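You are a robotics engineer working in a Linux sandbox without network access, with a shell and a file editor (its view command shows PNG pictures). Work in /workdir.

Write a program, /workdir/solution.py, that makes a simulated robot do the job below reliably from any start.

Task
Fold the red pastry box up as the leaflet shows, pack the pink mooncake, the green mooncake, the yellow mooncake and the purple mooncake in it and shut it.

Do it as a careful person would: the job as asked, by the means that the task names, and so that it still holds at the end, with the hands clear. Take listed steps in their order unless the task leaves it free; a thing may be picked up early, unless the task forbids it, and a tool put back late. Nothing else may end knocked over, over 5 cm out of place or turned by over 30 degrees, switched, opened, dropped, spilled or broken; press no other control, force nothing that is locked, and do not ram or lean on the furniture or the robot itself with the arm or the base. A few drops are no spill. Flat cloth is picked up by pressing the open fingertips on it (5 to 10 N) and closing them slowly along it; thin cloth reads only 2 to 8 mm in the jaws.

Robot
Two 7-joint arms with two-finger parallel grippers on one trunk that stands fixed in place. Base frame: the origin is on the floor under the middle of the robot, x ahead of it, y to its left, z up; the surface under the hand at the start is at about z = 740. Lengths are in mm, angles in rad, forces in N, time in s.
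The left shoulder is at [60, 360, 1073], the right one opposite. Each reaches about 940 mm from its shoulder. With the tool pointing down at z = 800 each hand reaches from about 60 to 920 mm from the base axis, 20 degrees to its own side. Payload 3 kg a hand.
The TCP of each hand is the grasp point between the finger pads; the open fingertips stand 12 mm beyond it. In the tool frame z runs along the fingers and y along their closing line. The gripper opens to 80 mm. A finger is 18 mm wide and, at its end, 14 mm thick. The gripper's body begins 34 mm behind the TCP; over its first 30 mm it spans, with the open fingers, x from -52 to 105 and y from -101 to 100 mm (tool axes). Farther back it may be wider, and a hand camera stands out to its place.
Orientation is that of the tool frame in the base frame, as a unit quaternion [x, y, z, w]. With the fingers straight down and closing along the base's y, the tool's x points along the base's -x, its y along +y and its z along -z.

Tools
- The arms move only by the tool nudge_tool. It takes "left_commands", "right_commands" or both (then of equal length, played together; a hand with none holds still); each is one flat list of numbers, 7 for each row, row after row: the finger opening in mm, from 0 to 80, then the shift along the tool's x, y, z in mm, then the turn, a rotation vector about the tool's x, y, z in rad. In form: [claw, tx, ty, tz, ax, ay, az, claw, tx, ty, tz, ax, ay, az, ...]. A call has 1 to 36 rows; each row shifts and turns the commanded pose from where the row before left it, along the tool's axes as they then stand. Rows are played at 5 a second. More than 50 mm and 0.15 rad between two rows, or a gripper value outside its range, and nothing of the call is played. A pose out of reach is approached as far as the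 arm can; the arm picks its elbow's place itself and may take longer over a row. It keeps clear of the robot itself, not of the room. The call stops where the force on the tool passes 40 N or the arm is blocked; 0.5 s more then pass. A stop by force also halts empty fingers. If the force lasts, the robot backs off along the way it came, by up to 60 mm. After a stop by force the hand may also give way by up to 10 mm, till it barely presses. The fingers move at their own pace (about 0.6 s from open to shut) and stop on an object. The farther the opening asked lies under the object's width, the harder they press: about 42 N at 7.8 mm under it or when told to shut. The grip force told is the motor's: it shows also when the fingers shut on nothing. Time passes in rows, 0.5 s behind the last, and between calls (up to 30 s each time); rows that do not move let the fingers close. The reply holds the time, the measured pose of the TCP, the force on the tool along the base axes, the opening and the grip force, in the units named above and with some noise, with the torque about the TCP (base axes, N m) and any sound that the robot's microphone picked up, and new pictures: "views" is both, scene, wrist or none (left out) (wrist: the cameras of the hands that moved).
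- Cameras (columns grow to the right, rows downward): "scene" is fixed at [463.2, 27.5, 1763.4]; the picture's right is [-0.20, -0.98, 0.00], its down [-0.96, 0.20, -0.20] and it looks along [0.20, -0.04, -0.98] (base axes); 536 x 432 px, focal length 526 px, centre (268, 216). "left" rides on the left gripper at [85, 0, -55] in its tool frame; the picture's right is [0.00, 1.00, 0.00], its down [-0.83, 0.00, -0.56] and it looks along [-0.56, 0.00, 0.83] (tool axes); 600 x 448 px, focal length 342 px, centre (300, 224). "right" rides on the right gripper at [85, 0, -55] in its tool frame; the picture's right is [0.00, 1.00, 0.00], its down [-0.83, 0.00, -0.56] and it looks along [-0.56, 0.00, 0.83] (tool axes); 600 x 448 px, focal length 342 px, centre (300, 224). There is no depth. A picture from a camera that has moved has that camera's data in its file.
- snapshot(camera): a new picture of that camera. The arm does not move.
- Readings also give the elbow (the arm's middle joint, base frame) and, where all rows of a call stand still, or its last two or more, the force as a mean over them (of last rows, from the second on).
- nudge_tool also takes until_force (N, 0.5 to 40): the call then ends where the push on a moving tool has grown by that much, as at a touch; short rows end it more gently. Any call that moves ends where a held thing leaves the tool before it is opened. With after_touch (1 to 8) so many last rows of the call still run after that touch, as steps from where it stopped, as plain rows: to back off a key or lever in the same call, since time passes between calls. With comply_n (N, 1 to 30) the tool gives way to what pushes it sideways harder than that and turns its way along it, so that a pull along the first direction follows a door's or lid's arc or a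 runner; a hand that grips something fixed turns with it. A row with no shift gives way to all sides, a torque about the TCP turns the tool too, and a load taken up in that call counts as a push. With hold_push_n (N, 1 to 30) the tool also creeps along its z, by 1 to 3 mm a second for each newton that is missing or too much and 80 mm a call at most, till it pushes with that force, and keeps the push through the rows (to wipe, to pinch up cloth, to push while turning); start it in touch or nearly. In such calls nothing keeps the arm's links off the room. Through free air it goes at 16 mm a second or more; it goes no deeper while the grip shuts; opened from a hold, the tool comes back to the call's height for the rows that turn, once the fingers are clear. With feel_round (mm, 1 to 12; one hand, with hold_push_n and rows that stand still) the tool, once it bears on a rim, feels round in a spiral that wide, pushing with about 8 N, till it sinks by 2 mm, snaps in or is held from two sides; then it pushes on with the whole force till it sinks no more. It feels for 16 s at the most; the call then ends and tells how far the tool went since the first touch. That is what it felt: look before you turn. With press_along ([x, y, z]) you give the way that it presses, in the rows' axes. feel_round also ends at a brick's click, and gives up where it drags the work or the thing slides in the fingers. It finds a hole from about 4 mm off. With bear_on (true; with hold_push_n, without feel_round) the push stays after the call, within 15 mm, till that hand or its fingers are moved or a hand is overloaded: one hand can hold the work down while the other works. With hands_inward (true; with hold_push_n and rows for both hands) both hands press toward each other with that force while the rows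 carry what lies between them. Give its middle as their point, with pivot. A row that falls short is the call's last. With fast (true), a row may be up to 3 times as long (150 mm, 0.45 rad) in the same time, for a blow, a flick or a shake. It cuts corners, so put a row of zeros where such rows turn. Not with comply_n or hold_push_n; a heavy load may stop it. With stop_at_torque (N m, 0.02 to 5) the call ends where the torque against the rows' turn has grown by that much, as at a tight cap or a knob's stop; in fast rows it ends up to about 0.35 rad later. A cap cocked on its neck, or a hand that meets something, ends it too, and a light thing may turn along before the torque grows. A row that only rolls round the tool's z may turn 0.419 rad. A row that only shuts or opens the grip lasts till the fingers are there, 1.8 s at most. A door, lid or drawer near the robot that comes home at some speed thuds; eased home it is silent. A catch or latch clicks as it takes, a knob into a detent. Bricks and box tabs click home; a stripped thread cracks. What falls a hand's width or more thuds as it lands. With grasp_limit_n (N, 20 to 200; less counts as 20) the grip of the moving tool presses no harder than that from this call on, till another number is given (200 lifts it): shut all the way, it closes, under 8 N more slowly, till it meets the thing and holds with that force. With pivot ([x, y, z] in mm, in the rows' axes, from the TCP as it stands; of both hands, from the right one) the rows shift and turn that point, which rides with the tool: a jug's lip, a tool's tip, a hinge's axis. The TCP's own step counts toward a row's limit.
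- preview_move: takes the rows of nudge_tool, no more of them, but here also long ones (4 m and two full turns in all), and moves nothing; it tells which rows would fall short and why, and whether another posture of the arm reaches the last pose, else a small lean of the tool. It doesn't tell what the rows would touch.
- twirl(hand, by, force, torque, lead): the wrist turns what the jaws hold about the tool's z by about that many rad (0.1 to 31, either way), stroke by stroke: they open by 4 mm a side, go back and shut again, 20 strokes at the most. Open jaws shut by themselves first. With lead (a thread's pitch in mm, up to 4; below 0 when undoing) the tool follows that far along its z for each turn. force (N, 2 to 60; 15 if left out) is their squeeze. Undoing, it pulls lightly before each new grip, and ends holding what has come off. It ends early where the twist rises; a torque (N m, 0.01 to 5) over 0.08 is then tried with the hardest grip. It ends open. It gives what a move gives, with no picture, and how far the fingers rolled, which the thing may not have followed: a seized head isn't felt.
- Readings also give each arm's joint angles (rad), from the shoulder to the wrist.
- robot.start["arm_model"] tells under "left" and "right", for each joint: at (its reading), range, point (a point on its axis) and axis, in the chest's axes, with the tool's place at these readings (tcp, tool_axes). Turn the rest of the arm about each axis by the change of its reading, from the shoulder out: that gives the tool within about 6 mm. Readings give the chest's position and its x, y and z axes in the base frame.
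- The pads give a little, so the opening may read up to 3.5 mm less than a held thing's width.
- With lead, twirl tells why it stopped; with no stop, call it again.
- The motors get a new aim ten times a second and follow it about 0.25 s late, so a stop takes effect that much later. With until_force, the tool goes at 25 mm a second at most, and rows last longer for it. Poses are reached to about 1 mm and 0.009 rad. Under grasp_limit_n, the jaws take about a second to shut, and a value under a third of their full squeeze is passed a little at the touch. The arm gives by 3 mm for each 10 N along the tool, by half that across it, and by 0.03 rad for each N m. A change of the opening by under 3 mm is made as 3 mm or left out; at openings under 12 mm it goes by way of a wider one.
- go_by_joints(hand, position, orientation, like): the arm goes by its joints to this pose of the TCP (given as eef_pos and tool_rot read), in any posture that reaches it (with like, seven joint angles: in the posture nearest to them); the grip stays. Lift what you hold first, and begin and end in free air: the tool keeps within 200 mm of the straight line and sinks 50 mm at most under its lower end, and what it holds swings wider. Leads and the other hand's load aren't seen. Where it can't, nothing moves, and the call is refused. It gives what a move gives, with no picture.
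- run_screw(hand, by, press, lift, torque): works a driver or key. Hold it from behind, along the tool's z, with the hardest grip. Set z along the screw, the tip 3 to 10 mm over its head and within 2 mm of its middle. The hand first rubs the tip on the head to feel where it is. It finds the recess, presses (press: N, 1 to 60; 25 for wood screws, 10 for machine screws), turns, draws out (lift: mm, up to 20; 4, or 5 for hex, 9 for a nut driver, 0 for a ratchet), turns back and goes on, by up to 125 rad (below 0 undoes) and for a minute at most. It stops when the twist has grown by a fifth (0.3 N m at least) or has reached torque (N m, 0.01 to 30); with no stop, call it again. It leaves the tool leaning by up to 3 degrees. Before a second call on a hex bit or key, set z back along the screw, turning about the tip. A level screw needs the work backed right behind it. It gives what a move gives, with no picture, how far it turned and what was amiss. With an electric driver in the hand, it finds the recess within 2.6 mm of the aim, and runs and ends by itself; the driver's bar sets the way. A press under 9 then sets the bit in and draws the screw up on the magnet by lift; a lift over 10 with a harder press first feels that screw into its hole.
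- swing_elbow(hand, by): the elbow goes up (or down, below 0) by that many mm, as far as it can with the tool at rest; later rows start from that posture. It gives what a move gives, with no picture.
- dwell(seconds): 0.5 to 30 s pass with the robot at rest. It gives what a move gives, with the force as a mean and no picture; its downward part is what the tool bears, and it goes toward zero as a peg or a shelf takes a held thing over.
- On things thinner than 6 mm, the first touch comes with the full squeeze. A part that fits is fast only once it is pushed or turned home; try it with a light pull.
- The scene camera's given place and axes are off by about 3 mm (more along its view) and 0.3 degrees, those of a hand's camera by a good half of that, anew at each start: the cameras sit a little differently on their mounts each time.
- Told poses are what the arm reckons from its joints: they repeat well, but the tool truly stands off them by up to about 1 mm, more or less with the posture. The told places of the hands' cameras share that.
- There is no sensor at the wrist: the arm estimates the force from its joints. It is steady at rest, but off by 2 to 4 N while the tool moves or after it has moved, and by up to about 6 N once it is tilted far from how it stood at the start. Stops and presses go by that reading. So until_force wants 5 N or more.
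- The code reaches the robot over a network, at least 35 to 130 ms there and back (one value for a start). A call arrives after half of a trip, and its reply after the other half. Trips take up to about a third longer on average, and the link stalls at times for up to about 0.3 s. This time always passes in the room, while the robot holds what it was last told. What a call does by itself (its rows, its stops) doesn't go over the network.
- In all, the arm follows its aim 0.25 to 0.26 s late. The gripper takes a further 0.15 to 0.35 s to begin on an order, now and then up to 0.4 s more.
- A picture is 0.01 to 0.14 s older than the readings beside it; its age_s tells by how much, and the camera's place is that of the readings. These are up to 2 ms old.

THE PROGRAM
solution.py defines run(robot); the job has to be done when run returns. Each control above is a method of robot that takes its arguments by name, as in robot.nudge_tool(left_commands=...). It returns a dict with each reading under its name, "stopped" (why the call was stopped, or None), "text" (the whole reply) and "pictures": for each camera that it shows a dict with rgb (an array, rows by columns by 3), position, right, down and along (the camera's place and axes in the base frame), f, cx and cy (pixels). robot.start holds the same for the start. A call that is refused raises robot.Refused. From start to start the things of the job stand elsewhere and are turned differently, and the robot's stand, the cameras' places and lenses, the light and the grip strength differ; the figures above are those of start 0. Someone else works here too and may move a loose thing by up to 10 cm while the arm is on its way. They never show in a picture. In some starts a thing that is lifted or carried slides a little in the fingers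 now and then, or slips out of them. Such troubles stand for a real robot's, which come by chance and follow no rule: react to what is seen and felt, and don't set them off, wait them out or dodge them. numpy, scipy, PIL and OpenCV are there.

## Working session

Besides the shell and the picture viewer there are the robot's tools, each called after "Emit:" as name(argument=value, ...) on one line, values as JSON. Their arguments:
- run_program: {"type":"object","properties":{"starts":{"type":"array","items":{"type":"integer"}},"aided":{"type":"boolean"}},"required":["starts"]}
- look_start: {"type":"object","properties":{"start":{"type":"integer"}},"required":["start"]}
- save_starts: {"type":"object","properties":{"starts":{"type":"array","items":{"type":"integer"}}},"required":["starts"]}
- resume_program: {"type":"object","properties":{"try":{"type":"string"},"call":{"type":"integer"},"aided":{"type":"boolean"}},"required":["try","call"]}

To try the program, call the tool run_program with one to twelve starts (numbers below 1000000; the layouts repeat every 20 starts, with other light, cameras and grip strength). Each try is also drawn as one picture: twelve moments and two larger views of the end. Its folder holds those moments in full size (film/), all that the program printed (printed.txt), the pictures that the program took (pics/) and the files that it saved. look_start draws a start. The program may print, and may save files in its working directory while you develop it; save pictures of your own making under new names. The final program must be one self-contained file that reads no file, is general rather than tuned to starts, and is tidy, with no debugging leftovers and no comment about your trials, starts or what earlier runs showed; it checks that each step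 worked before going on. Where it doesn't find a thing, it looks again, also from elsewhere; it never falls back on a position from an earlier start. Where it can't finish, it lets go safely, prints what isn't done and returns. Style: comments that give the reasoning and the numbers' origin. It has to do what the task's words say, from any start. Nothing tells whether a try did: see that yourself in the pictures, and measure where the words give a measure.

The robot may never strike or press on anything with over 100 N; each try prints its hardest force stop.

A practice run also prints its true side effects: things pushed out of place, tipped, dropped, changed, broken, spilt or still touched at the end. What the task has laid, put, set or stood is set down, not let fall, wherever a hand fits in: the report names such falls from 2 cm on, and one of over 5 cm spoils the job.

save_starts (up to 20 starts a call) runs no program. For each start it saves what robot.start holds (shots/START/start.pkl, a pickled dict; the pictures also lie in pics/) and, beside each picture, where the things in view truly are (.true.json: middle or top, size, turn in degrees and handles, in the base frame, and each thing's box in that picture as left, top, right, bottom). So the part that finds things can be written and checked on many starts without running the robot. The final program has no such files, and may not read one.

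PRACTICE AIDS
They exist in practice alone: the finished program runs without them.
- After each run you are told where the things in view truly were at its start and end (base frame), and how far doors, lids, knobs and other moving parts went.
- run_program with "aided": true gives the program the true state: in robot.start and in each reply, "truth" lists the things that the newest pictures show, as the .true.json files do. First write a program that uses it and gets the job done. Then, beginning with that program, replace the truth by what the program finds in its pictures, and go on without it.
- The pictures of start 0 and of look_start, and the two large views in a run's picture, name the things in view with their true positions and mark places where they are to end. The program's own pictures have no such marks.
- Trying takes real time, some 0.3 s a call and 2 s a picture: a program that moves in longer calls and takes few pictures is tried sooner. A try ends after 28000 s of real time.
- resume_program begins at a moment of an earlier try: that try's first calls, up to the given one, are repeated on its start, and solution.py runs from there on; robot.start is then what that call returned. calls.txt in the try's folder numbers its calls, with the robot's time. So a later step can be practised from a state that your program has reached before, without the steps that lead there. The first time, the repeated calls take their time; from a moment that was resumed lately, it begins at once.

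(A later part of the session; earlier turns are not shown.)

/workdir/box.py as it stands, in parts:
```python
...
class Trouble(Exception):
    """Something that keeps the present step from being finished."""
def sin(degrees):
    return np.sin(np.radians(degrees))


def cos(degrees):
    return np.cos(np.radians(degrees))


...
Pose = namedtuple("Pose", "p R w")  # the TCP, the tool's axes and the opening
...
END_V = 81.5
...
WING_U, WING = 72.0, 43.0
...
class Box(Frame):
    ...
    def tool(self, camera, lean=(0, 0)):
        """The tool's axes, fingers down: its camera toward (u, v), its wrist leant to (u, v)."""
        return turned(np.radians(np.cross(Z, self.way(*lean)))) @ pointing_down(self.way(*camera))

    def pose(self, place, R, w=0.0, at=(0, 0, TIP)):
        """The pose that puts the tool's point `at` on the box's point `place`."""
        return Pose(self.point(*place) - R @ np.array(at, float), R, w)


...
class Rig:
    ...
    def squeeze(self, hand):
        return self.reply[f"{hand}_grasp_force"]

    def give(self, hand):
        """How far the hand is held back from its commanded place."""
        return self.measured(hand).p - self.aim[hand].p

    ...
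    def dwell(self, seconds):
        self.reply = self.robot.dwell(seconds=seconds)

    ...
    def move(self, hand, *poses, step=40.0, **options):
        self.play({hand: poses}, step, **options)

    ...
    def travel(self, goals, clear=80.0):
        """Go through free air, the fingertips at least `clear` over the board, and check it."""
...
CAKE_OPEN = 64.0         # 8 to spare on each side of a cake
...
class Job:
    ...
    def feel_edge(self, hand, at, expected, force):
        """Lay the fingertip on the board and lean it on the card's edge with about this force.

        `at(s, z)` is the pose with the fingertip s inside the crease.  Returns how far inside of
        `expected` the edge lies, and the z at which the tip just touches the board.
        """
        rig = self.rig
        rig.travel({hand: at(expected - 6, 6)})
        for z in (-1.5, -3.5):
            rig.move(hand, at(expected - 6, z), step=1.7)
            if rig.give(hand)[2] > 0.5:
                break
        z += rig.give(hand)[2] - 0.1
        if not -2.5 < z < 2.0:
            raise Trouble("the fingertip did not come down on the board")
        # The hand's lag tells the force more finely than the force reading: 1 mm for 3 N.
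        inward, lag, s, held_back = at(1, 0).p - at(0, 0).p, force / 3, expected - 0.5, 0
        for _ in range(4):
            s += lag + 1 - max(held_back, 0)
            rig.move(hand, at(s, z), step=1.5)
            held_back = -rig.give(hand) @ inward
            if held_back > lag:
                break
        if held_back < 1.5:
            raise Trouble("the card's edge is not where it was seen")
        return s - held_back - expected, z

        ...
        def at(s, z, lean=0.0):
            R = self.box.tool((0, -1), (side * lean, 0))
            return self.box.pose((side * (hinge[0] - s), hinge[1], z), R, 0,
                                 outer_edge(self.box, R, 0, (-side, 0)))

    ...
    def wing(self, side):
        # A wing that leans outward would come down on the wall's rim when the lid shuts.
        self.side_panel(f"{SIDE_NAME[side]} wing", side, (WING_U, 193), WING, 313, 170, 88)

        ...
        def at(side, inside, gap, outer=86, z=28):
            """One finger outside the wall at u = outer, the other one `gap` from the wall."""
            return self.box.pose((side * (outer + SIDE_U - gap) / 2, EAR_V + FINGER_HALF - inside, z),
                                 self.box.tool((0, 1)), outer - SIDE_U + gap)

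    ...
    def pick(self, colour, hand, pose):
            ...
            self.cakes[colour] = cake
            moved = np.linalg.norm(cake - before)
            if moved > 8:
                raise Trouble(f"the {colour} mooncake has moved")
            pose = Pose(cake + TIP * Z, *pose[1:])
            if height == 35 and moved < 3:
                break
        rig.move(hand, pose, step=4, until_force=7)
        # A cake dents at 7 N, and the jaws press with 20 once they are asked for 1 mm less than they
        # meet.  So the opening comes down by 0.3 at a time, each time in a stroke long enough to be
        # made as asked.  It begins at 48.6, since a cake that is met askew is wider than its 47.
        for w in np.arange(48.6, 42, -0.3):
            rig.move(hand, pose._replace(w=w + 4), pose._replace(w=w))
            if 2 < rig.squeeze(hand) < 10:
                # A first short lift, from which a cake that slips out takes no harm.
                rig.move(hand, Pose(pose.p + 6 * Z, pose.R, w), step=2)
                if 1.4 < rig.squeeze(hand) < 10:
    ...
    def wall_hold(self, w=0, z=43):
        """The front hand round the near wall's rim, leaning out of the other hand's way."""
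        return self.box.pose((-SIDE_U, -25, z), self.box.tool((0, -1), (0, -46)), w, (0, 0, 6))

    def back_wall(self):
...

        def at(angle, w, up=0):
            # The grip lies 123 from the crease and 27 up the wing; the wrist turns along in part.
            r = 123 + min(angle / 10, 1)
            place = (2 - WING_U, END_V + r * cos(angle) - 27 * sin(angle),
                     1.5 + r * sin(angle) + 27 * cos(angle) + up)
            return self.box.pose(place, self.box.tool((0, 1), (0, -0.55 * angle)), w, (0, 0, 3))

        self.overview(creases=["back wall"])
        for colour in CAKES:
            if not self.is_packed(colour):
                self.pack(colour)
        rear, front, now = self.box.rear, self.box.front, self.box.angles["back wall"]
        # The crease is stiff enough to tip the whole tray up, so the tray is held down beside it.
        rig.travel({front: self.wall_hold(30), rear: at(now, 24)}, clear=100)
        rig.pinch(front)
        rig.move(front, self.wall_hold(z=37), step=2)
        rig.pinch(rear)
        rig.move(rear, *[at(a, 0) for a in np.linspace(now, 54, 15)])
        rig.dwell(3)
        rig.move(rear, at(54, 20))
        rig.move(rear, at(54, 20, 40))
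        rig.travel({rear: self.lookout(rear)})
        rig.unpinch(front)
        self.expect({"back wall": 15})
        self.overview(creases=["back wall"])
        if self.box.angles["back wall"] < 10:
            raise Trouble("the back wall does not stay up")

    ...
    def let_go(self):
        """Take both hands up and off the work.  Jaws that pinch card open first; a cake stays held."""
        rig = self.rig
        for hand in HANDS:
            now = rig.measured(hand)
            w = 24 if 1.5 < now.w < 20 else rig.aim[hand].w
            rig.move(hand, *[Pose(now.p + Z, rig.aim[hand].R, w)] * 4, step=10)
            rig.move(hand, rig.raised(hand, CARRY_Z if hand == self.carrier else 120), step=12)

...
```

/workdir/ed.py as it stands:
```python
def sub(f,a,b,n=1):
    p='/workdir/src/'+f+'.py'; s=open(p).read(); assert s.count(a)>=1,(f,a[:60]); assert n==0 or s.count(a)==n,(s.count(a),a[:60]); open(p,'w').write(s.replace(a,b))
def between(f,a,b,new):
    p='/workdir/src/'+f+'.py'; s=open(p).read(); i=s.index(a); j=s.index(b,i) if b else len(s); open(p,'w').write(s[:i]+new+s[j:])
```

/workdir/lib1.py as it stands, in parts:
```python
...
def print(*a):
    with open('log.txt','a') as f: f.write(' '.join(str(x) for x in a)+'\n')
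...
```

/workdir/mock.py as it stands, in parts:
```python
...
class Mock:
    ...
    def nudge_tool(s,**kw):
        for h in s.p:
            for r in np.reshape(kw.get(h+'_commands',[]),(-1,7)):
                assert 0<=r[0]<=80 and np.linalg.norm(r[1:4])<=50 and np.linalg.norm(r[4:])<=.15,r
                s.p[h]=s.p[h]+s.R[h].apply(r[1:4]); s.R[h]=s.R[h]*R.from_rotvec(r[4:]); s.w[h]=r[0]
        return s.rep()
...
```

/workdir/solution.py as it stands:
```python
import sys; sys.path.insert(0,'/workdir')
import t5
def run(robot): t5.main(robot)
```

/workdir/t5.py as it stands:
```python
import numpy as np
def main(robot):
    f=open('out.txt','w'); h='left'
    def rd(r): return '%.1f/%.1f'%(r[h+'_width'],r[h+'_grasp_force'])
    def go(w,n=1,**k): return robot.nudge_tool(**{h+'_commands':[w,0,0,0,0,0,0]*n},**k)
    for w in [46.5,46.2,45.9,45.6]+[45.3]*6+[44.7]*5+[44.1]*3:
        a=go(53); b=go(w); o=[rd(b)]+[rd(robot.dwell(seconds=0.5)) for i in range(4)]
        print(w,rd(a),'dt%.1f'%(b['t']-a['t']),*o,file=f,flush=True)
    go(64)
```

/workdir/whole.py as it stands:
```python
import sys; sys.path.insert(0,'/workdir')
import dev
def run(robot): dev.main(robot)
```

```bash
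cd /workdir && cat runs/078_start111/log.txt; cat runs/077_start111/log.txt | cut -c1-300 | head -30; sed -n '/def pick/,/def check_held/p' runs/075_start110/solution.py | tail -28; for d in runs/074* runs/076*; do awk '/^STEP/{if(s)print s; s=""; p=($0~/packing the/); if(p)s=$5":"} p&&/(pick|set_down|travel)<pack/{ if(match($0,/ w[0-9.]+\/[0-9.]+/)) {t=($2~/set_down/)?"S":($2~/travel/)?"T":""; if(t!="S")s=s" "t substr($0,RSTART+2,RLENGTH-2)}  } END{if(s)print s}' $d/log.txt; done | cut -c1-130
```

```text
47.2:46.8 47.0:46.8 46.8:46.8 46.6:46.8 46.4:46.8 46.2:45.6 46.0:45.6 45.8:45.6 45.6:45.6 45.4:45.6 45.2:44.8 45.0:44.8
0 46.4:46.4/1.4 46.1:45.2/4.1 then 45.2/4.2
1 46.1:46.4/0.3 45.8:46.0/1.6 45.5:44.8/4.3 then 44.8/4.4
2 47.3:47.2/0.7 47.0:47.2/0.3 46.7:46.8/1.3 46.4:45.6/3.9 then 45.6/3.9
3 47.6:47.6/0.5 47.3:46.4/3.7 then 46.4/3.0
4 47.6:47.6/1.0 47.3:46.4/3.7 then 46.4/4.1
5 47.6:47.6/0.8 47.3:43.6/16.5 then 47.2/1.0
6 47.6:48.0/1.0 47.3:47.6/2.1 47.0:47.2/2.8 46.7:47.2/2.5 46.4:46.4/4.8 then 46.4/5.1
7 47.6:44.8/19.9
8 47.6:44.8/20.7 then 48.0/0.5
0 48.6 48.8>46.0>46.0 48.8>46.0>46.0 48.8>46.0>46.0 48.8>46.0>46.0 48.8>46.0>46.0 48.8>46.0>46.0 48.8>46.0>46.0 48.8>46.0>46.0
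0 49 48.8>46.0>46.0 48.8>46.0>46.0 48.8>46.0>46.0 48.8>46.0>46.0 48.8>46.0>46.0 48.8>46.0>46.0 48.8>46.0>46.0 48.8>46.0>46.0
0 50 50.0>46.0>46.0 50.0>46.0>46.0 50.0>46.0>46.0 50.0>46.0>46.0 50.0>46.0>46.0 50.0>46.0>46.0 50.0>46.0>46.0 50.0>46.0>46.0
0 51 51.2>46.0>46.0 51.2>46.0>46.0 51.2>46.0>46.0 51.2>46.0>46.0 51.2>46.0>46.0 51.2>46.0>46.0 51.2>46.0>46.0 51.2>46.0>46.0
0 52 52.0>46.0>46.0 52.0>46.0>46.0 52.0>46.0>46.0 52.0>46.0>46.0 52.0>46.0>46.0 52.0>46.0>46.0 52.0>46.0>46.0 52.0>46.0>46.0
0 55 55.2>46.0>46.0 55.2>46.0>46.0 55.2>46.0>46.0 55.2>46.0>46.0 55.2>46.0>46.0 55.2>46.0>46.0 55.2>46.0>46.0 55.2>46.0>46.0
0 64 64.0>46.0>46.0 64.0>46.0>46.0 64.0>46.0>46.0 64.0>46.0>46.0 64.0>46.0>46.0 64.0>46.0>46.0 64.0>46.0>46.0 64.0>46.0>46.0
1 48.6 48.8>46.0>46.0 48.8>46.0>46.0 48.8>46.0>46.0 48.8>46.0>46.0 48.8>46.0>46.0 48.8>46.0>46.0 48.8>46.0>46.0 48.8>46.0>46.0
1 49 48.8>46.0>46.0 48.8>46.0>46.0 48.8>46.0>46.0 48.8>46.0>46.0 48.8>46.0>46.0 48.8>46.0>46.0 48.8>46.0>46.0 48.8>46.0>46.0
1 50 50.0>46.0>46.0 50.0>46.0>46.0 50.0>46.0>46.0 50.0>46.0>46.0 50.0>46.0>46.0 50.0>46.0>46.0 50.0>46.0>46.0 50.0>46.0>46.0
1 51 51.2>46.0>46.0 51.2>46.0>46.0 51.2>46.0>46.0 51.2>46.0>46.0 51.2>46.0>46.0 51.2>46.0>46.0 51.2>46.0>46.0 51.2>46.0>46.0
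1 52 52.0>46.0>46.0 52.0>46.0>46.0 52.0>46.0>46.0 52.0>46.0>46.0 52.0>46.0>46.0 52.0>46.0>46.0 52.0>46.0>46.0 52.0>46.0>46.0
1 55 55.2>46.0>46.0 55.2>46.0>46.0 55.2>46.0>46.0 55.2>46.0>46.0 55.2>46.0>46.0 55.2>46.0>46.0 55.2>46.0>46.0 55.2>46.0>46.0
1 64 64.0>46.0>46.0 64.0>46.0>46.0 64.0>46.0>46.0 64.0>46.0>46.0 64.0>46.0>46.0 64.0>46.0>46.0 64.0>46.0>46.0 64.0>46.0>46.0
                raise Trouble(f"the {colour} mooncake is not where it was")
            self.cakes[colour] = cake
            moved = np.linalg.norm(cake - before)
            if moved > 8:
                raise Trouble(f"the {colour} mooncake has moved")
            pose = Pose(cake + TIP * Z, *pose[1:])
            if height == 35 and moved < 3:
                break
        rig.move(hand, pose, step=4, until_force=7)
        # The cake meets the pads at an opening of about 46.4, each mm less presses 3 to 4 N harder,
        # and it dents at 7.  The jaws overshoot least after a short stroke, so each one starts at 49.
        for w in (45.6, 45.1, 44.6, 44.0, 43.4):
            rig.move(hand, pose._replace(w=49))
            rig.move(hand, pose._replace(w=w))
            if rig.squeeze(hand) > 2:
                # A first short lift, from which a cake that slips out takes no harm.
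                rig.move(hand, Pose(pose.p + 6 * Z, pose.R, w), step=2)
                if rig.squeeze(hand) > 1.4:
                    break
                rig.move(hand, pose._replace(w=w), step=3)
        else:
            rig.move(hand, pose)
            raise Trouble(f"the fingers get no hold on the {colour} mooncake")
        self.carrier, self.taken_at = hand, pose
        rig.move(hand, rig.raised(hand, CARRY_Z), step=15)
        self.check_held(colour)

    def check_held(self, colour):
pink: 44.8/4.9 44.8/4.6 44.8/4.1 T44.8/4.7
green: 46.0/1.0 45.4/2.1 45.4/1.8 45.4/1.7 T45.4/1.8
yellow: 44.8/4.9 44.8/4.3 44.8/4.3 T44.8/4.9
purple: 45.8/1.1 45.2/1.8 45.0/2.9 45.0/2.6 45.0/2.4 T45.0/2.6
pink: 44.8/4.4 44.8/4.7 44.8/4.7 T44.8/4.5
green: 44.2/4.1 44.2/4.1 44.2/3.8 T44.2/4.2
yellow: 44.8/4.5 44.8/4.3 44.8/4.6 T44.8/5.2
purple: 40.9/19.6 44.5/0.7 43.1/4.1 43.1/4.1 43.1/4.4 T43.1/4.6
pink: 45.1/4.0 45.9/1.3 45.9/1.5 45.6/1.5 45.5/2.3 45.5/1.8 45.5/1.9 T45.5/2.3
green: 43.1/14.8 43.0/14.5 43.0/14.8 T43.0/14.5
yellow: 46.3/1.6 46.2/1.5 45.8/3.0 45.8/3.4 45.8/3.4 T45.8/3.1
purple: 43.7/16.0 43.5/15.9 43.5/15.6 T43.5/15.3
pink: 45.1/5.6 45.1/5.3 45.1/5.1 T45.1/5.3
green: 44.5/8.2 44.5/8.0 44.5/7.9 T44.5/8.1
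yellow: 44.8/5.2 44.8/4.5 44.8/4.4 T44.8/5.0
purple: 44.8/4.7 44.8/5.0 44.8/4.7 T44.8/5.3
pink: 44.7/2.6 44.7/3.5 44.7/2.8 T44.7/3.5
green: 42.9/14.8 42.9/14.2 42.9/14.5 T42.9/14.1
yellow: 44.7/3.0 44.7/2.9 44.7/3.2 T44.7/3.3
purple: 45.0/2.9 45.0/2.4 45.0/2.7 T45.0/2.9
pink: 44.2/4.6 44.2/4.5 44.2/4.2 T44.2/4.7
green: 45.9/2.2 45.9/1.9 45.9/2.3 T45.9/1.8
yellow: 44.6/5.1 44.6/4.6 44.6/5.0 T44.6/5.0
purple: 44.6/4.7 44.6/4.6 44.6/5.3 T44.6/5.2
pink: 44.8/4.7 44.8/4.3 44.8/5.2 T44.8/4.2 T44.8/4.7
green: 42.4/19.8 46.0/2.2 42.4/19.9 43.6/21.2 42.4/19.9 42.8/19.1 42.4/19.8 55.6/0.0 44.8/4.3 44.8/4.5 T44.8/3.9 T44.8/4.5
yellow: 44.8/4.6 44.8/4.8 44.8/4.9 T44.8/4.6 T44.8/4.5
purple: 44.8/4.4 44.8/4.1 44.8/4.8 T44.8/4.1 T44.8/4.3
pink: 46.1/1.0 46.1/2.7 46.1/2.5 46.1/2.3 T46.1/2.1 T46.1/2.2
green: 49.0/0.6 45.7/7.4 45.7/0.7 45.7/1.2 44.6/4.8 44.6/4.7 44.6/4.5 T44.6/4.4 T44.6/4.7
yellow: 46.4/1.4 45.0/8.2 42.1/18.1 45.7/1.1 45.0/2.2 45.0/2.6 45.0/2.9 T45.0/2.0 T45.0/1.9
purple: 42.5/19.8 42.5/19.7 45.0/4.6 45.0/4.7 45.0/5.0 T45.0/5.0 T45.0/4.8
pink: 44.9/5.0 44.9/4.1 44.9/4.6 T44.9/4.4 T44.9/4.6
green: 44.9/4.8 44.9/4.3 44.9/4.9 T44.9/4.7 T44.9/4.9
yellow: 44.9/4.5 44.9/5.3 44.9/4.7 T44.9/5.1 T44.9/4.7
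purple: 41.5/18.1 45.3/0.9 44.9/1.2 44.4/2.0 43.5/4.9 43.5/5.1 43.5/5.1 43.5/5.2 T43.5/5.0 T43.5/5.6
pink: 42.4/19.3 42.6/20.2 46.0/0.9 45.6/1.4 45.4/2.5 45.6/2.6 45.6/3.0 T45.6/2.4 T45.6/1.8
green: 42.6/20.9 42.0/18.3 45.4/1.0 45.1/2.2 45.1/2.1 45.1/2.0 T45.1/2.4 T45.1/2.3
yellow: 45.4/2.3 45.1/1.5 43.0/4.0 43.0/3.9 43.0/4.5 T43.0/3.7 T43.0/4.6
purple: 42.0/18.6 46.0/2.1 45.4/1.6 45.1/2.8 45.1/2.6 45.1/2.5 T45.1/2.4 T45.1/2.4
```

```bash
cd /workdir && grep -B1 "PRINT the back wall" runs/082_start110/log.txt | grep -v PRINT | cut -c1-150; grep -h "back_wall:1390" runs/082_start11[127]/log.txt | cut -c1-120; cat > t5.py <<'E'
import numpy as np
from scipy.spatial.transform import Rotation as Ro
def main(robot):
    f=open('out.txt','w'); s=robot.start
    print({k:s[k] for k in s if 'joint' in k or 'elbow' in k or 'eef' in k},file=f)
    R=Ro.from_quat(s['right_tool_rot']).as_matrix()
    for d in ([0,0,40],[0,-30,40],[0,-40,20]):
        print(d,robot.preview_move(right_commands=[20,*(R.T@d).tolist(),0,0,0])['text'][:600],file=f,flush=True)
    r=robot.nudge_tool(right_commands=[20,*(R.T@[0,0,40]).tolist(),0,0,0]); print(r['text'],file=f)
E
```

```text
500 back_wall:1390 t928 (l e1,0,6 F1,-1,22 r e1,0,-17 F0,1,0 | 
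--
515 back_wall:1390 t959 (l e0,0,5 F0,-1,17 r e0,-1,-31 F-1,0,0 | 
--
530 back_wall:1390 t990 (l e0,-1,6 F-1,-4,25 r e0,-3,-40 F-1,0,0 | 
--
545 back_wall:1390 t1021 (l e0,0,6 F-1,-2,26 r e0,-4,-42 F0,0,-1 | 
466 back_wall:1390 t892 (l e1,-1,4 F0,-4,14 r e0,-1,1 F1,2,-3 | 
461 back_wall:1390 t888 (l e0,-1,5 F-1,-2,16 r e0,1,1 F-1,-1,0 | 
440 back_wall:1390 t820 (l e0,0,6 F-1,3,21 r e0,0,1 F-2,-1,-2 | 
```

Emit:
resume_program(try="082_start110", call=499)

```text
start 110: the program ran to its end; ended at 928 s after 4 calls; force stops 4, the hardest at 42 N; side effects: pastry box right side is still touched; picture: runs/091_start110/film.png
truly, at the start (base frame, mm): red pastry box middle [514.0, 243.0, 750.0], turned 179.0 degrees; pink mooncake middle [430.0, 537.0, 759.0], turned 33.0 degrees; red pastry box inside top [514.0, 241.0, 752.0], turned 179.0 degrees; green mooncake middle [442.0, -214.0, 760.0], turned 21.0 degrees; yellow mooncake middle [674.0, 424.0, 760.0], turned 56.0 degrees; purple mooncake middle [571.0, -209.0, 760.0], turned 93.0 degrees; red pastry box right front ear middle [413.0, 352.0, 750.0], turned to -0.0 degrees (shut 90.0, open 0.0); red pastry box front wall middle [516.0, 351.0, 750.0], turned to -0.0 degrees (shut 90.0, open 0.0); red pastry box wall top middle [517.0, 381.0, 750.0], turned to 0.0 degrees (shut 90.0, open 0.0); red pastry box inner wall middle [517.0, 410.0, 750.0], turned to 0.0 degrees (shut 90.0, open 0.0); red pastry box right side middle [411.0, 245.0, 750.0], turned to -0.0 degrees (shut 90.0, open 0.0); red pastry box left front ear middle [619.0, 349.0, 750.0], turned to -0.0 degrees (shut 90.0, open 0.0); red pastry box left side middle [618.0, 241.0, 750.0], turned to -0.0 degrees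 (shut 90.0, open 0.0); red pastry box right lid wing middle [418.0, 30.0, 750.0], turned to 0.0 degrees (shut 90.0, open 0.0); red pastry box right back ear middle [410.0, 137.0, 750.0], turned to 0.0 degrees (shut 90.0, open 0.0); red pastry box lid flap middle [509.0, -67.0, 750.0], turned to 0.0 degrees (shut 90.0, open 0.0)
truly, at the end (base frame, mm): red pastry box middle [514.0, 213.0, 750.0], turned -180.0 degrees; pink mooncake middle [538.0, 239.0, 763.0], turned 79.0 degrees; red pastry box inside top [514.0, 211.0, 752.0], turned -180.0 degrees; green mooncake middle [486.0, 237.0, 763.0], turned 77.0 degrees; yellow mooncake middle [541.0, 182.0, 763.0], turned 12.0 degrees; purple mooncake middle [489.0, 182.0, 763.0], turned 169.0 degrees; red pastry box right side middle [437.0, 213.0, 777.0], turned to 90.0 degrees (shut 90.0, open 0.0); red pastry box right front ear middle [466.0, 291.0, 777.0], turned to 89.6 degrees (shut 90.0, open 0.0); red pastry box inner wall middle [513.0, 288.0, 777.0], turned to 89.7 degrees (shut 90.0, open 0.0); red pastry box wall top middle [513.0, 291.0, 804.0], turned to 89.6 degrees (shut 90.0, open 0.0); red pastry box front wall middle [513.0, 295.0, 777.0], turned to 89.5 degrees (shut 90.0, open 0.0); red pastry box right back ear middle [467.0, 136.0, 777.0], turned to 93.3 degrees (shut 90.0, open 0.0); red pastry box right lid wing middle [442.0, 7.0, 804.0], turned to 90.4 degrees (shut 90.0, open 0.0); maple pastry board middle [514.0, 148.0, 744.0], turned -91.0 degrees; red pastry box left front ear middle [560.0, 291.0, 776.0], turned to 89.6 degrees (shut 90.0, open 0.0); red pastry box lid middle [514.0, 6.0, 784.0], turned to -2.2 degrees (shut 90.0, open 0.0)
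truly, parts that move: red pastry box right front ear turns from 90 (shut) to 0 (open) degrees: -0 at the start, -49.9 to 143.2 on the way, 89.6 at the end; red pastry box front wall turns from 90 (shut) to 0 (open) degrees: -0 at the start, -1.2 to 90.7 on the way, 89.5 at the end; red pastry box wall top turns from 90 (shut) to 0 (open) degrees: 0 at the start, -0.1 to 97.7 on the way, 89.6 at the end; red pastry box inner wall turns from 90 (shut) to 0 (open) degrees: 0 at the start, 0 to 109.4 on the way, 89.7 at the end; red pastry box right side turns from 90 (shut) to 0 (open) degrees: -0 at the start, -0 to 154.7 on the way, 90 at the end; red pastry box left front ear turns from 90 (shut) to 0 (open) degrees: -0 at the start, -12.9 to 142.5 on the way, 89.6 at the end; red pastry box left side turns from 90 (shut) to 0 (open) degrees: -0 at the start, -0 to 150.4 on the way, 91.4 at the end; red pastry box right lid wing turns from 90 (shut) to 0 (open) degrees: 0 at the start, 0 to 164.4 on the way, 90.4 at the end
```

```bash
cd /workdir && cat $(ls -d runs/* | tail -1)/out.txt | cut -c1-500
```

```text
{'left_eef_pos': [437.1, 241.3, 796.4], 'left_joint angles': [0.922, 0.445, -0.826, 2.581, 1.567, 1.11, -2.817], 'left_elbow': [221.0, 248.2, 1334.0], 'right_eef_pos': [442.4, 80.5, 870.3], 'right_joint angles': [0.824, 0.607, 0.141, 1.705, -0.382, 1.297, -0.419], 'right_elbow': [218.8, -171.0, 1286.1], "right joints allow a turn about the tool's z of": [3.316, -3.491]}
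[0, 0, 40] right hand would fall short: row 1 (row 1: the arm would meet the other arm; short by 18.0 mm and 0.0 rad; no clear posture reaches the last pose from here; it does with the tool turned by [0.0, -0.227, 0.122] rad about the base axes)
[0, -30, 40] every row is in reach
[0, -40, 20] every row is in reach
t: 928.4
left_eef_pos: [437.1, 241.3, 796.4]
left_tool_rot: [0.652, 0.649, -0.277, 0.277]
left_wrist_force: [1.7, -0.8, 21.7]
left_moment: [0.25, 0.34, -0.04]
left_width: 2.9
left_grasp_force: 25.9
left_joint angles: [0.922, 0.447, -0.826, 2.581, 1.567, 1.11, -2.819]
left_elbow: [221.0, 248.2, 1334.0]
right_eef_pos: [442.8, 80.8, 892.5]
right_tool_rot: [-0.683, 0.684, -0.181, -0.181]
right_wrist_force: [-0.3, 1.0, 0.4]
right_moment: [0.03, -0.08, 0.09]
right_width: 19.8
right_grasp_force: 0.1
right_joint angles: [0.82, 0.572, 0.147, 1.7, -0.375, 1.335, -0.431]
right_elbow: [214.9, -176.1, 1294.0]
right hand out of reach, approached as far as the arm can: row 1 (row 1: the arm would meet the other arm; short by 18.0 mm and 0.0 rad)
right joints allow a turn about the tool's z of: [0.698, -3.491]
chest position: [-0.3, -0.1, 1072.8]
chest axes: [[1.0, 0.0, 0.0003], [0.0, 1.0, 0.0002], [-0.0003, -0.0002, 1.0]]
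stops so far: 4, the hardest at 42 N
```

```bash
cd /workdir && cat ed.py && python3 - <<'E'
from ed import *
between('e_job','        rig.travel({hand: at(expected - 6, 6)})','        # The hand\'s lag tells','''        rig.travel({hand: at(expected - 6, 6)})
        rig.move(hand, at(expected - 6, 4), at(expected - 6, 2), at(expected - 6, 2))
        # The board is hard, and a fingertip that strikes or rubs it jolts the arm: so the tip comes
        # down slowly, only to learn the height, and then keeps 0.7 above it.
        for z in (-1.5, -3.5):
            rig.move(hand, at(expected - 6, z), step=0.5)
            if rig.give(hand)[2] > 0.5:
                break
        z += rig.give(hand)[2] + 0.7
        if not -2 < z < 3:
            raise Trouble("the fingertip did not come down on the board")
        rig.move(hand, at(expected - 6, z))
''')
sub('e_job','''        `expected` the edge lies, and the z at which the tip just touches the board.''','''        `expected` the edge lies, and the z at which the tip just clears the board.''')
sub('f_pack','''        def at(angle, w, up=0):
            # The grip lies 123 from the crease and 27 up the wing; the wrist turns along in part.
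            r = 123 + min(angle / 10, 1)
            place = (2 - WING_U, END_V + r * cos(angle) - 27 * sin(angle),
                     1.5 + r * sin(angle) + 27 * cos(angle) + up)
            return self.box.pose(place, self.box.tool((0, 1), (0, -0.55 * angle)), w, (0, 0, 3))
''','''        def at(angle, w, r=124):
            # The grip lies r from the crease and 27 up the wing.  The wrist turns along only half
            # way, or it would meet the other arm.
            place = (2 - WING_U, END_V + r * cos(angle) - 27 * sin(angle),
                     1.5 + r * sin(angle) + 27 * cos(angle))
            return self.box.pose(place, self.box.tool((0, 1), (0, -angle / 2)), w, (0, 0, 3))
''')
sub('f_pack','''rig.travel({front: self.wall_hold(30), rear: at(now, 24)}, clear=100)''','''rig.travel({front: self.wall_hold(30), rear: at(now, 24, 123)}, clear=100)''')
sub('f_pack','''        rig.move(rear, at(54, 20, 40))
''','''        rig.move(rear, at(54, 20, 170))
''')
between('f_pack','        # A cake dents at 7 N, and the jaws','        self.carrier, self.taken_at = hand, pose','''        if not self.grip_softly(hand, pose):
            raise Trouble(f"the fingers get no hold on the {colour} mooncake")
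''')
sub('f_pack','''    def check_held(self, colour):''','''    def grip_softly(self, hand, pose):
        """Find an opening that holds the cake at this pose without denting it, and lift it by 14.

        A cake weighs half a newton and dents at 7, and the jaws press with 20 once they are asked
        for 1 mm less than they meet.  So the opening comes down by 0.3 at a time, each time from
        53, since a shorter stroke isn't made as asked.  A cake that is met askew is 48.6 wide.
        """
        rig, w, touches = self.rig, 48.6, 0
        while w > 42 and touches < 7:
            rig.move(hand, pose._replace(w=53))
            rig.move(hand, pose._replace(w=w))
            force = rig.steady_squeeze(hand)
            touches += bool(touches or force > 0.7)
            # The first touch may be one finger's alone, which only moves the cake to the middle.
            if (1.8 if touches < 2 else 0.9) < force < 7:
                # By 14 the pads would leave a cake that stays behind, and it couldn't fall far.
                rig.move(hand, Pose(pose.p + 14 * Z, pose.R, w), step=3)
                if rig.steady_squeeze(hand) > 0.7:
                    return True
                rig.move(hand, rig.aim[hand]._replace(w=CAKE_OPEN))
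                rig.move(hand, pose, step=4, until_force=7)
            w += 0.45 if force >= 7 else -0.3
        rig.move(hand, pose)
        return False

    def check_held(self, colour):''')
sub('c_rig','''    def give(self, hand):''','''    def steady_squeeze(self, hand):
        """The grip force as a mean, since single readings of a light touch scatter by 0.4 N."""
        if self.squeeze(hand) < 0.25:
            return 0.0
        readings = []
        for _ in range(3):
            self.dwell(0.5)
            readings.append(self.squeeze(hand))
        return np.mean(readings)

    def give(self, hand):''')
sub('f_pack','''            w = 24 if 1.5 < now.w < 20 else rig.aim[hand].w''','''            w = 24 if 1.5 < now.w < 20 and rig.squeeze(hand) > 1 else rig.aim[hand].w''')
E
./mk; sed -n '/def feel_edge/,/def prise/p' box.py; for r in 110 111 112 117; do W=120 ./st 082_start$r 5 | grep -E "pinch|bear_down|seat_tabs|FIT" | awk '{printf "%s ", $0; print ""}' | grep -E "heard|FIT|seat_tabs:" | cut -c1-130; done
```

```text
def sub(f,a,b,n=1):
    p='/workdir/src/'+f+'.py'; s=open(p).read(); assert s.count(a)>=1,(f,a[:60]); assert n==0 or s.count(a)==n,(s.count(a),a[:60]); open(p,'w').write(s.replace(a,b))
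def between(f,a,b,new):
    p='/workdir/src/'+f+'.py'; s=open(p).read(); i=s.index(a); j=s.index(b,i) if b else len(s); open(p,'w').write(s[:i]+new+s[j:])
    def feel_edge(self, hand, at, expected, force):
        """Lay the fingertip on the board and lean it on the card's edge with about this force.

        `at(s, z)` is the pose with the fingertip s inside the crease.  Returns how far inside of
        `expected` the edge lies, and the z at which the tip just clears the board.
        """
        rig = self.rig
        rig.travel({hand: at(expected - 6, 6)})
        rig.move(hand, at(expected - 6, 4), at(expected - 6, 2), at(expected - 6, 2))
        # The board is hard, and a fingertip that strikes or rubs it jolts the arm: so the tip comes
        # down slowly, only to learn the height, and then keeps 0.7 above it.
        for z in (-1.5, -3.5):
            rig.move(hand, at(expected - 6, z), step=0.5)
            if rig.give(hand)[2] > 0.5:
                break
        z += rig.give(hand)[2] + 0.7
        if not -2 < z < 3:
            raise Trouble("the fingertip did not come down on the board")
        rig.move(hand, at(expected - 6, z))
        # The hand's lag tells the force more finely than the force reading: 1 mm for 3 N.
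        inward, lag, s, held_back = at(1, 0).p - at(0, 0).p, force / 3, expected - 0.5, 0
        for _ in range(4):
            s += lag + 1 - max(held_back, 0)
            rig.move(hand, at(s, z), step=1.5)
            held_back = -rig.give(hand) @ inward
            if held_back > lag:
                break
        if held_back < 1.5:
            raise Trouble("the card's edge is not where it was seen")
        return s - held_back - expected, z

    def prise(self, hand, at, length):
FIT moved 1.0 err 0.4,0.7,-0.2  
FIT moved 1.9 err -1.0,-1.1,-0.0 front wall 2(-0) wall top -2(-0) 
191 pinch<seat_tabs:646 t395 l e0,0,2 F1,0,3 w9.4/18.3 |  
192 bear_down<seat_tabs:1140 t397 l e0,-1,8 F-5,0,17 w9.4/18.3 | IW=102 WT=78 
193 bear_down<seat_tabs:1140 t397 l e0,0,9 F-6,1,20 w9.4/18.5 heard=click, click | IW=100 WT=80 
194 bear_down<seat_tabs:1140 t398 l e0,-1,8 F-5,0,21 w9.4/18.3 |  
195 bear_down<seat_tabs:1140 t399 l e1,-1,9 F-2,0,21 w9.4/18.6 |  
196 bear_down<seat_tabs:1140 t400 l e1,0,10 F-2,0,23 w9.4/18.6 |  
197 bear_down<seat_tabs:1140 t400 l e1,-1,11 F-4,0,27 w9.4/18.3 |  
198 bear_down<seat_tabs:1143 t402 l e-1,-1,1 F1,0,1 w9.4/18.7 | box=492,226,755,180,t1 
200 bear_down<seat_tabs:1140 t405 l e0,0,4 F-1,-1,6 |  
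201 bear_down<seat_tabs:1140 t406 l e0,0,5 F-2,0,9 |  
202 bear_down<seat_tabs:1140 t406 l e0,0,6 F-4,-1,14 | IW=98 
203 bear_down<seat_tabs:1140 t407 l e0,-1,7 F-5,-2,17 | IW=92 WT=88 
204 bear_down<seat_tabs:1140 t408 l e0,-1,8 F-6,-2,21 |  
205 bear_down<seat_tabs:1140 t408 l e0,-1,10 F-4,-1,22 |  
206 bear_down<seat_tabs:1140 t409 l e0,-1,11 F-5,-2,28 |  
207 bear_down<seat_tabs:1143 t411 l e0,-1,1 F0,0,1 |  
FIT moved 2.0 err -0.5,-0.1,0.0 front wall 90(90) 
FIT moved 1.3 err 1.0,-0.1,-0.2  
FIT moved 1.5 err -0.9,-1.3,-0.2 front wall 2(-0) wall top -1(-0) 
172 pinch<seat_tabs:646 t377 l e2,1,1 F-1,1,2 w9.2/15.3 |  
173 bear_down<seat_tabs:1140 t378 l e2,1,6 F-6,1,16 w9.6/15.5 | IW=100 WT=80 
174 bear_down<seat_tabs:1140 t379 l e2,0,7 F-6,1,18 w9.6/15.2 heard=click, click |  
175 bear_down<seat_tabs:1140 t380 l e3,1,7 F-4,1,19 w9.6/15.4 |  
176 bear_down<seat_tabs:1140 t381 l e3,1,8 F-5,1,22 w9.6/15.3 |  
177 bear_down<seat_tabs:1140 t381 l e3,1,10 F-6,2,25 w9.6/15.6 |  
178 bear_down<seat_tabs:1140 t382 l e3,1,11 F-7,2,28 w9.6/15.3 |  
179 bear_down<seat_tabs:1143 t384 l e2,1,-2 F0,0,0 w9.6/16.1 | box=540,237,752,178,t1 
181 bear_down<seat_tabs:1140 t386 l e2,1,4 F-3,1,10 |  
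182 bear_down<seat_tabs:1140 t387 l e2,1,5 F-2,0,12 |  
183 bear_down<seat_tabs:1140 t388 l e3,0,6 F-2,0,15 | IW=92 WT=87 
184 bear_down<seat_tabs:1140 t389 l e3,0,7 F-4,1,18 | IW=89 WT=90 
185 bear_down<seat_tabs:1140 t389 l e3,0,8 F-5,1,22 |  
186 bear_down<seat_tabs:1140 t390 l e3,0,10 F-6,1,25 |  
187 bear_down<seat_tabs:1140 t391 l e3,-1,11 F-8,1,29 |  
188 bear_down<seat_tabs:1143 t392 l e1,1,-1 F0,1,-1 |  
FIT moved 1.6 err -0.2,-0.4,0.0 front wall 90(90) 
FIT moved 1.4 err 0.4,0.2,0.1  
FIT moved 1.6 err -1.8,-1.3,-0.0 front wall 2(-0) wall top -2(0) 
179 pinch<seat_tabs:646 t385 l e0,0,2 F0,1,5 w9.4/15.4 |  
180 bear_down<seat_tabs:1140 t387 l e0,0,7 F-5,1,17 w9.4/15.4 heard=click, click | IW=100 WT=80 
181 bear_down<seat_tabs:1140 t387 l e1,-1,7 F-3,2,18 w9.4/15.7 |  
182 bear_down<seat_tabs:1140 t388 l e1,-1,7 F-4,3,19 w9.4/14.9 |  
183 bear_down<seat_tabs:1140 t389 l e1,-1,8 F-4,4,21 w9.4/15.2 |  
184 bear_down<seat_tabs:1140 t390 l e1,-1,9 F-5,2,25 w9.4/15.8 |  
185 bear_down<seat_tabs:1140 t391 l e1,-1,10 F-7,2,28 w9.4/16.1 | WT=82 
186 bear_down<seat_tabs:1143 t392 l e-1,0,0 F0,0,-2 w9.4/15.8 | IW=98 box=496,178,754,178,t1 
188 bear_down<seat_tabs:1140 t395 l e0,-1,3 F0,0,6 |  
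189 bear_down<seat_tabs:1140 t396 l e0,-1,4 F-1,-2,10 |  
190 bear_down<seat_tabs:1140 t397 l e0,-1,6 F-4,-1,15 |  
191 bear_down<seat_tabs:1140 t398 l e0,-1,7 F-5,-2,18 | IW=90 WT=89 
192 bear_down<seat_tabs:1140 t398 l e0,-1,8 F-5,-2,19 |  
193 bear_down<seat_tabs:1140 t399 l e0,-1,10 F-7,-2,25 |  
194 bear_down<seat_tabs:1140 t400 l e0,-1,11 F-8,-2,28 |  
195 bear_down<seat_tabs:1143 t402 l e0,0,1 F0,1,0 |  
FIT moved 4.3 err -0.5,-0.5,-0.1 front wall 90(90) 
FIT moved 1.0 err 0.2,0.2,-0.6  
FIT moved 1.2 err -1.6,-0.7,-0.3 front wall 1(-1) wall top -0(0) 
134 pinch<seat_tabs:646 t291 l e2,1,1 F0,1,3 w9.2/18.1 |  
135 bear_down<seat_tabs:1140 t292 l e2,1,8 F-4,5,17 w9.2/18.4 | WT=72 
136 bear_down<seat_tabs:1140 t293 l e2,1,8 F-5,6,20 w9.4/18.0 | IW=101 WT=79 box=503,-14,750,181,t0 
137 bear_down<seat_tabs:1140 t294 l e2,1,9 F-6,4,22 w9.4/18.1 heard=click, click |  
138 bear_down<seat_tabs:1140 t295 l e2,0,9 F-6,4,22 w9.4/18.5 |  
139 bear_down<seat_tabs:1140 t296 l e2,0,10 F-4,5,23 w9.4/18.8 |  
140 bear_down<seat_tabs:1140 t296 l e3,0,11 F-5,6,25 w9.4/18.6 |  
141 bear_down<seat_tabs:1140 t297 l e3,0,12 F-6,6,28 w9.4/17.9 |  
142 bear_down<seat_tabs:1143 t299 l e2,0,-1 F0,0,-1 w9.4/18.1 | box=502,-14,753,181,t0 
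144 bear_down<seat_tabs:1140 t301 l e2,0,3 F-3,2,7 |  
145 bear_down<seat_tabs:1140 t302 l e2,0,5 F-2,2,9 |  
146 bear_down<seat_tabs:1140 t303 l e2,0,6 F-4,1,13 |  
147 bear_down<seat_tabs:1140 t304 l e2,-1,7 F-5,1,15 | IW=94 WT=86 
148 bear_down<seat_tabs:1140 t305 l e2,-1,8 F-6,2,17 | IW=90 WT=89 
149 bear_down<seat_tabs:1140 t305 l e2,-1,10 F-7,3,21 |  
150 bear_down<seat_tabs:1140 t306 l e2,-1,11 F-8,4,25 |  
151 bear_down<seat_tabs:1140 t307 l e2,-1,13 F-9,5,28 |  
152 bear_down<seat_tabs:1143 t309 l e1,1,0 F-1,1,-1 |  
FIT moved 3.2 err 0.1,-0.0,-0.3 front wall 90(90) 
```

```bash
cd /workdir && cp whole.py solution.py && nproc
```

```text
2
```

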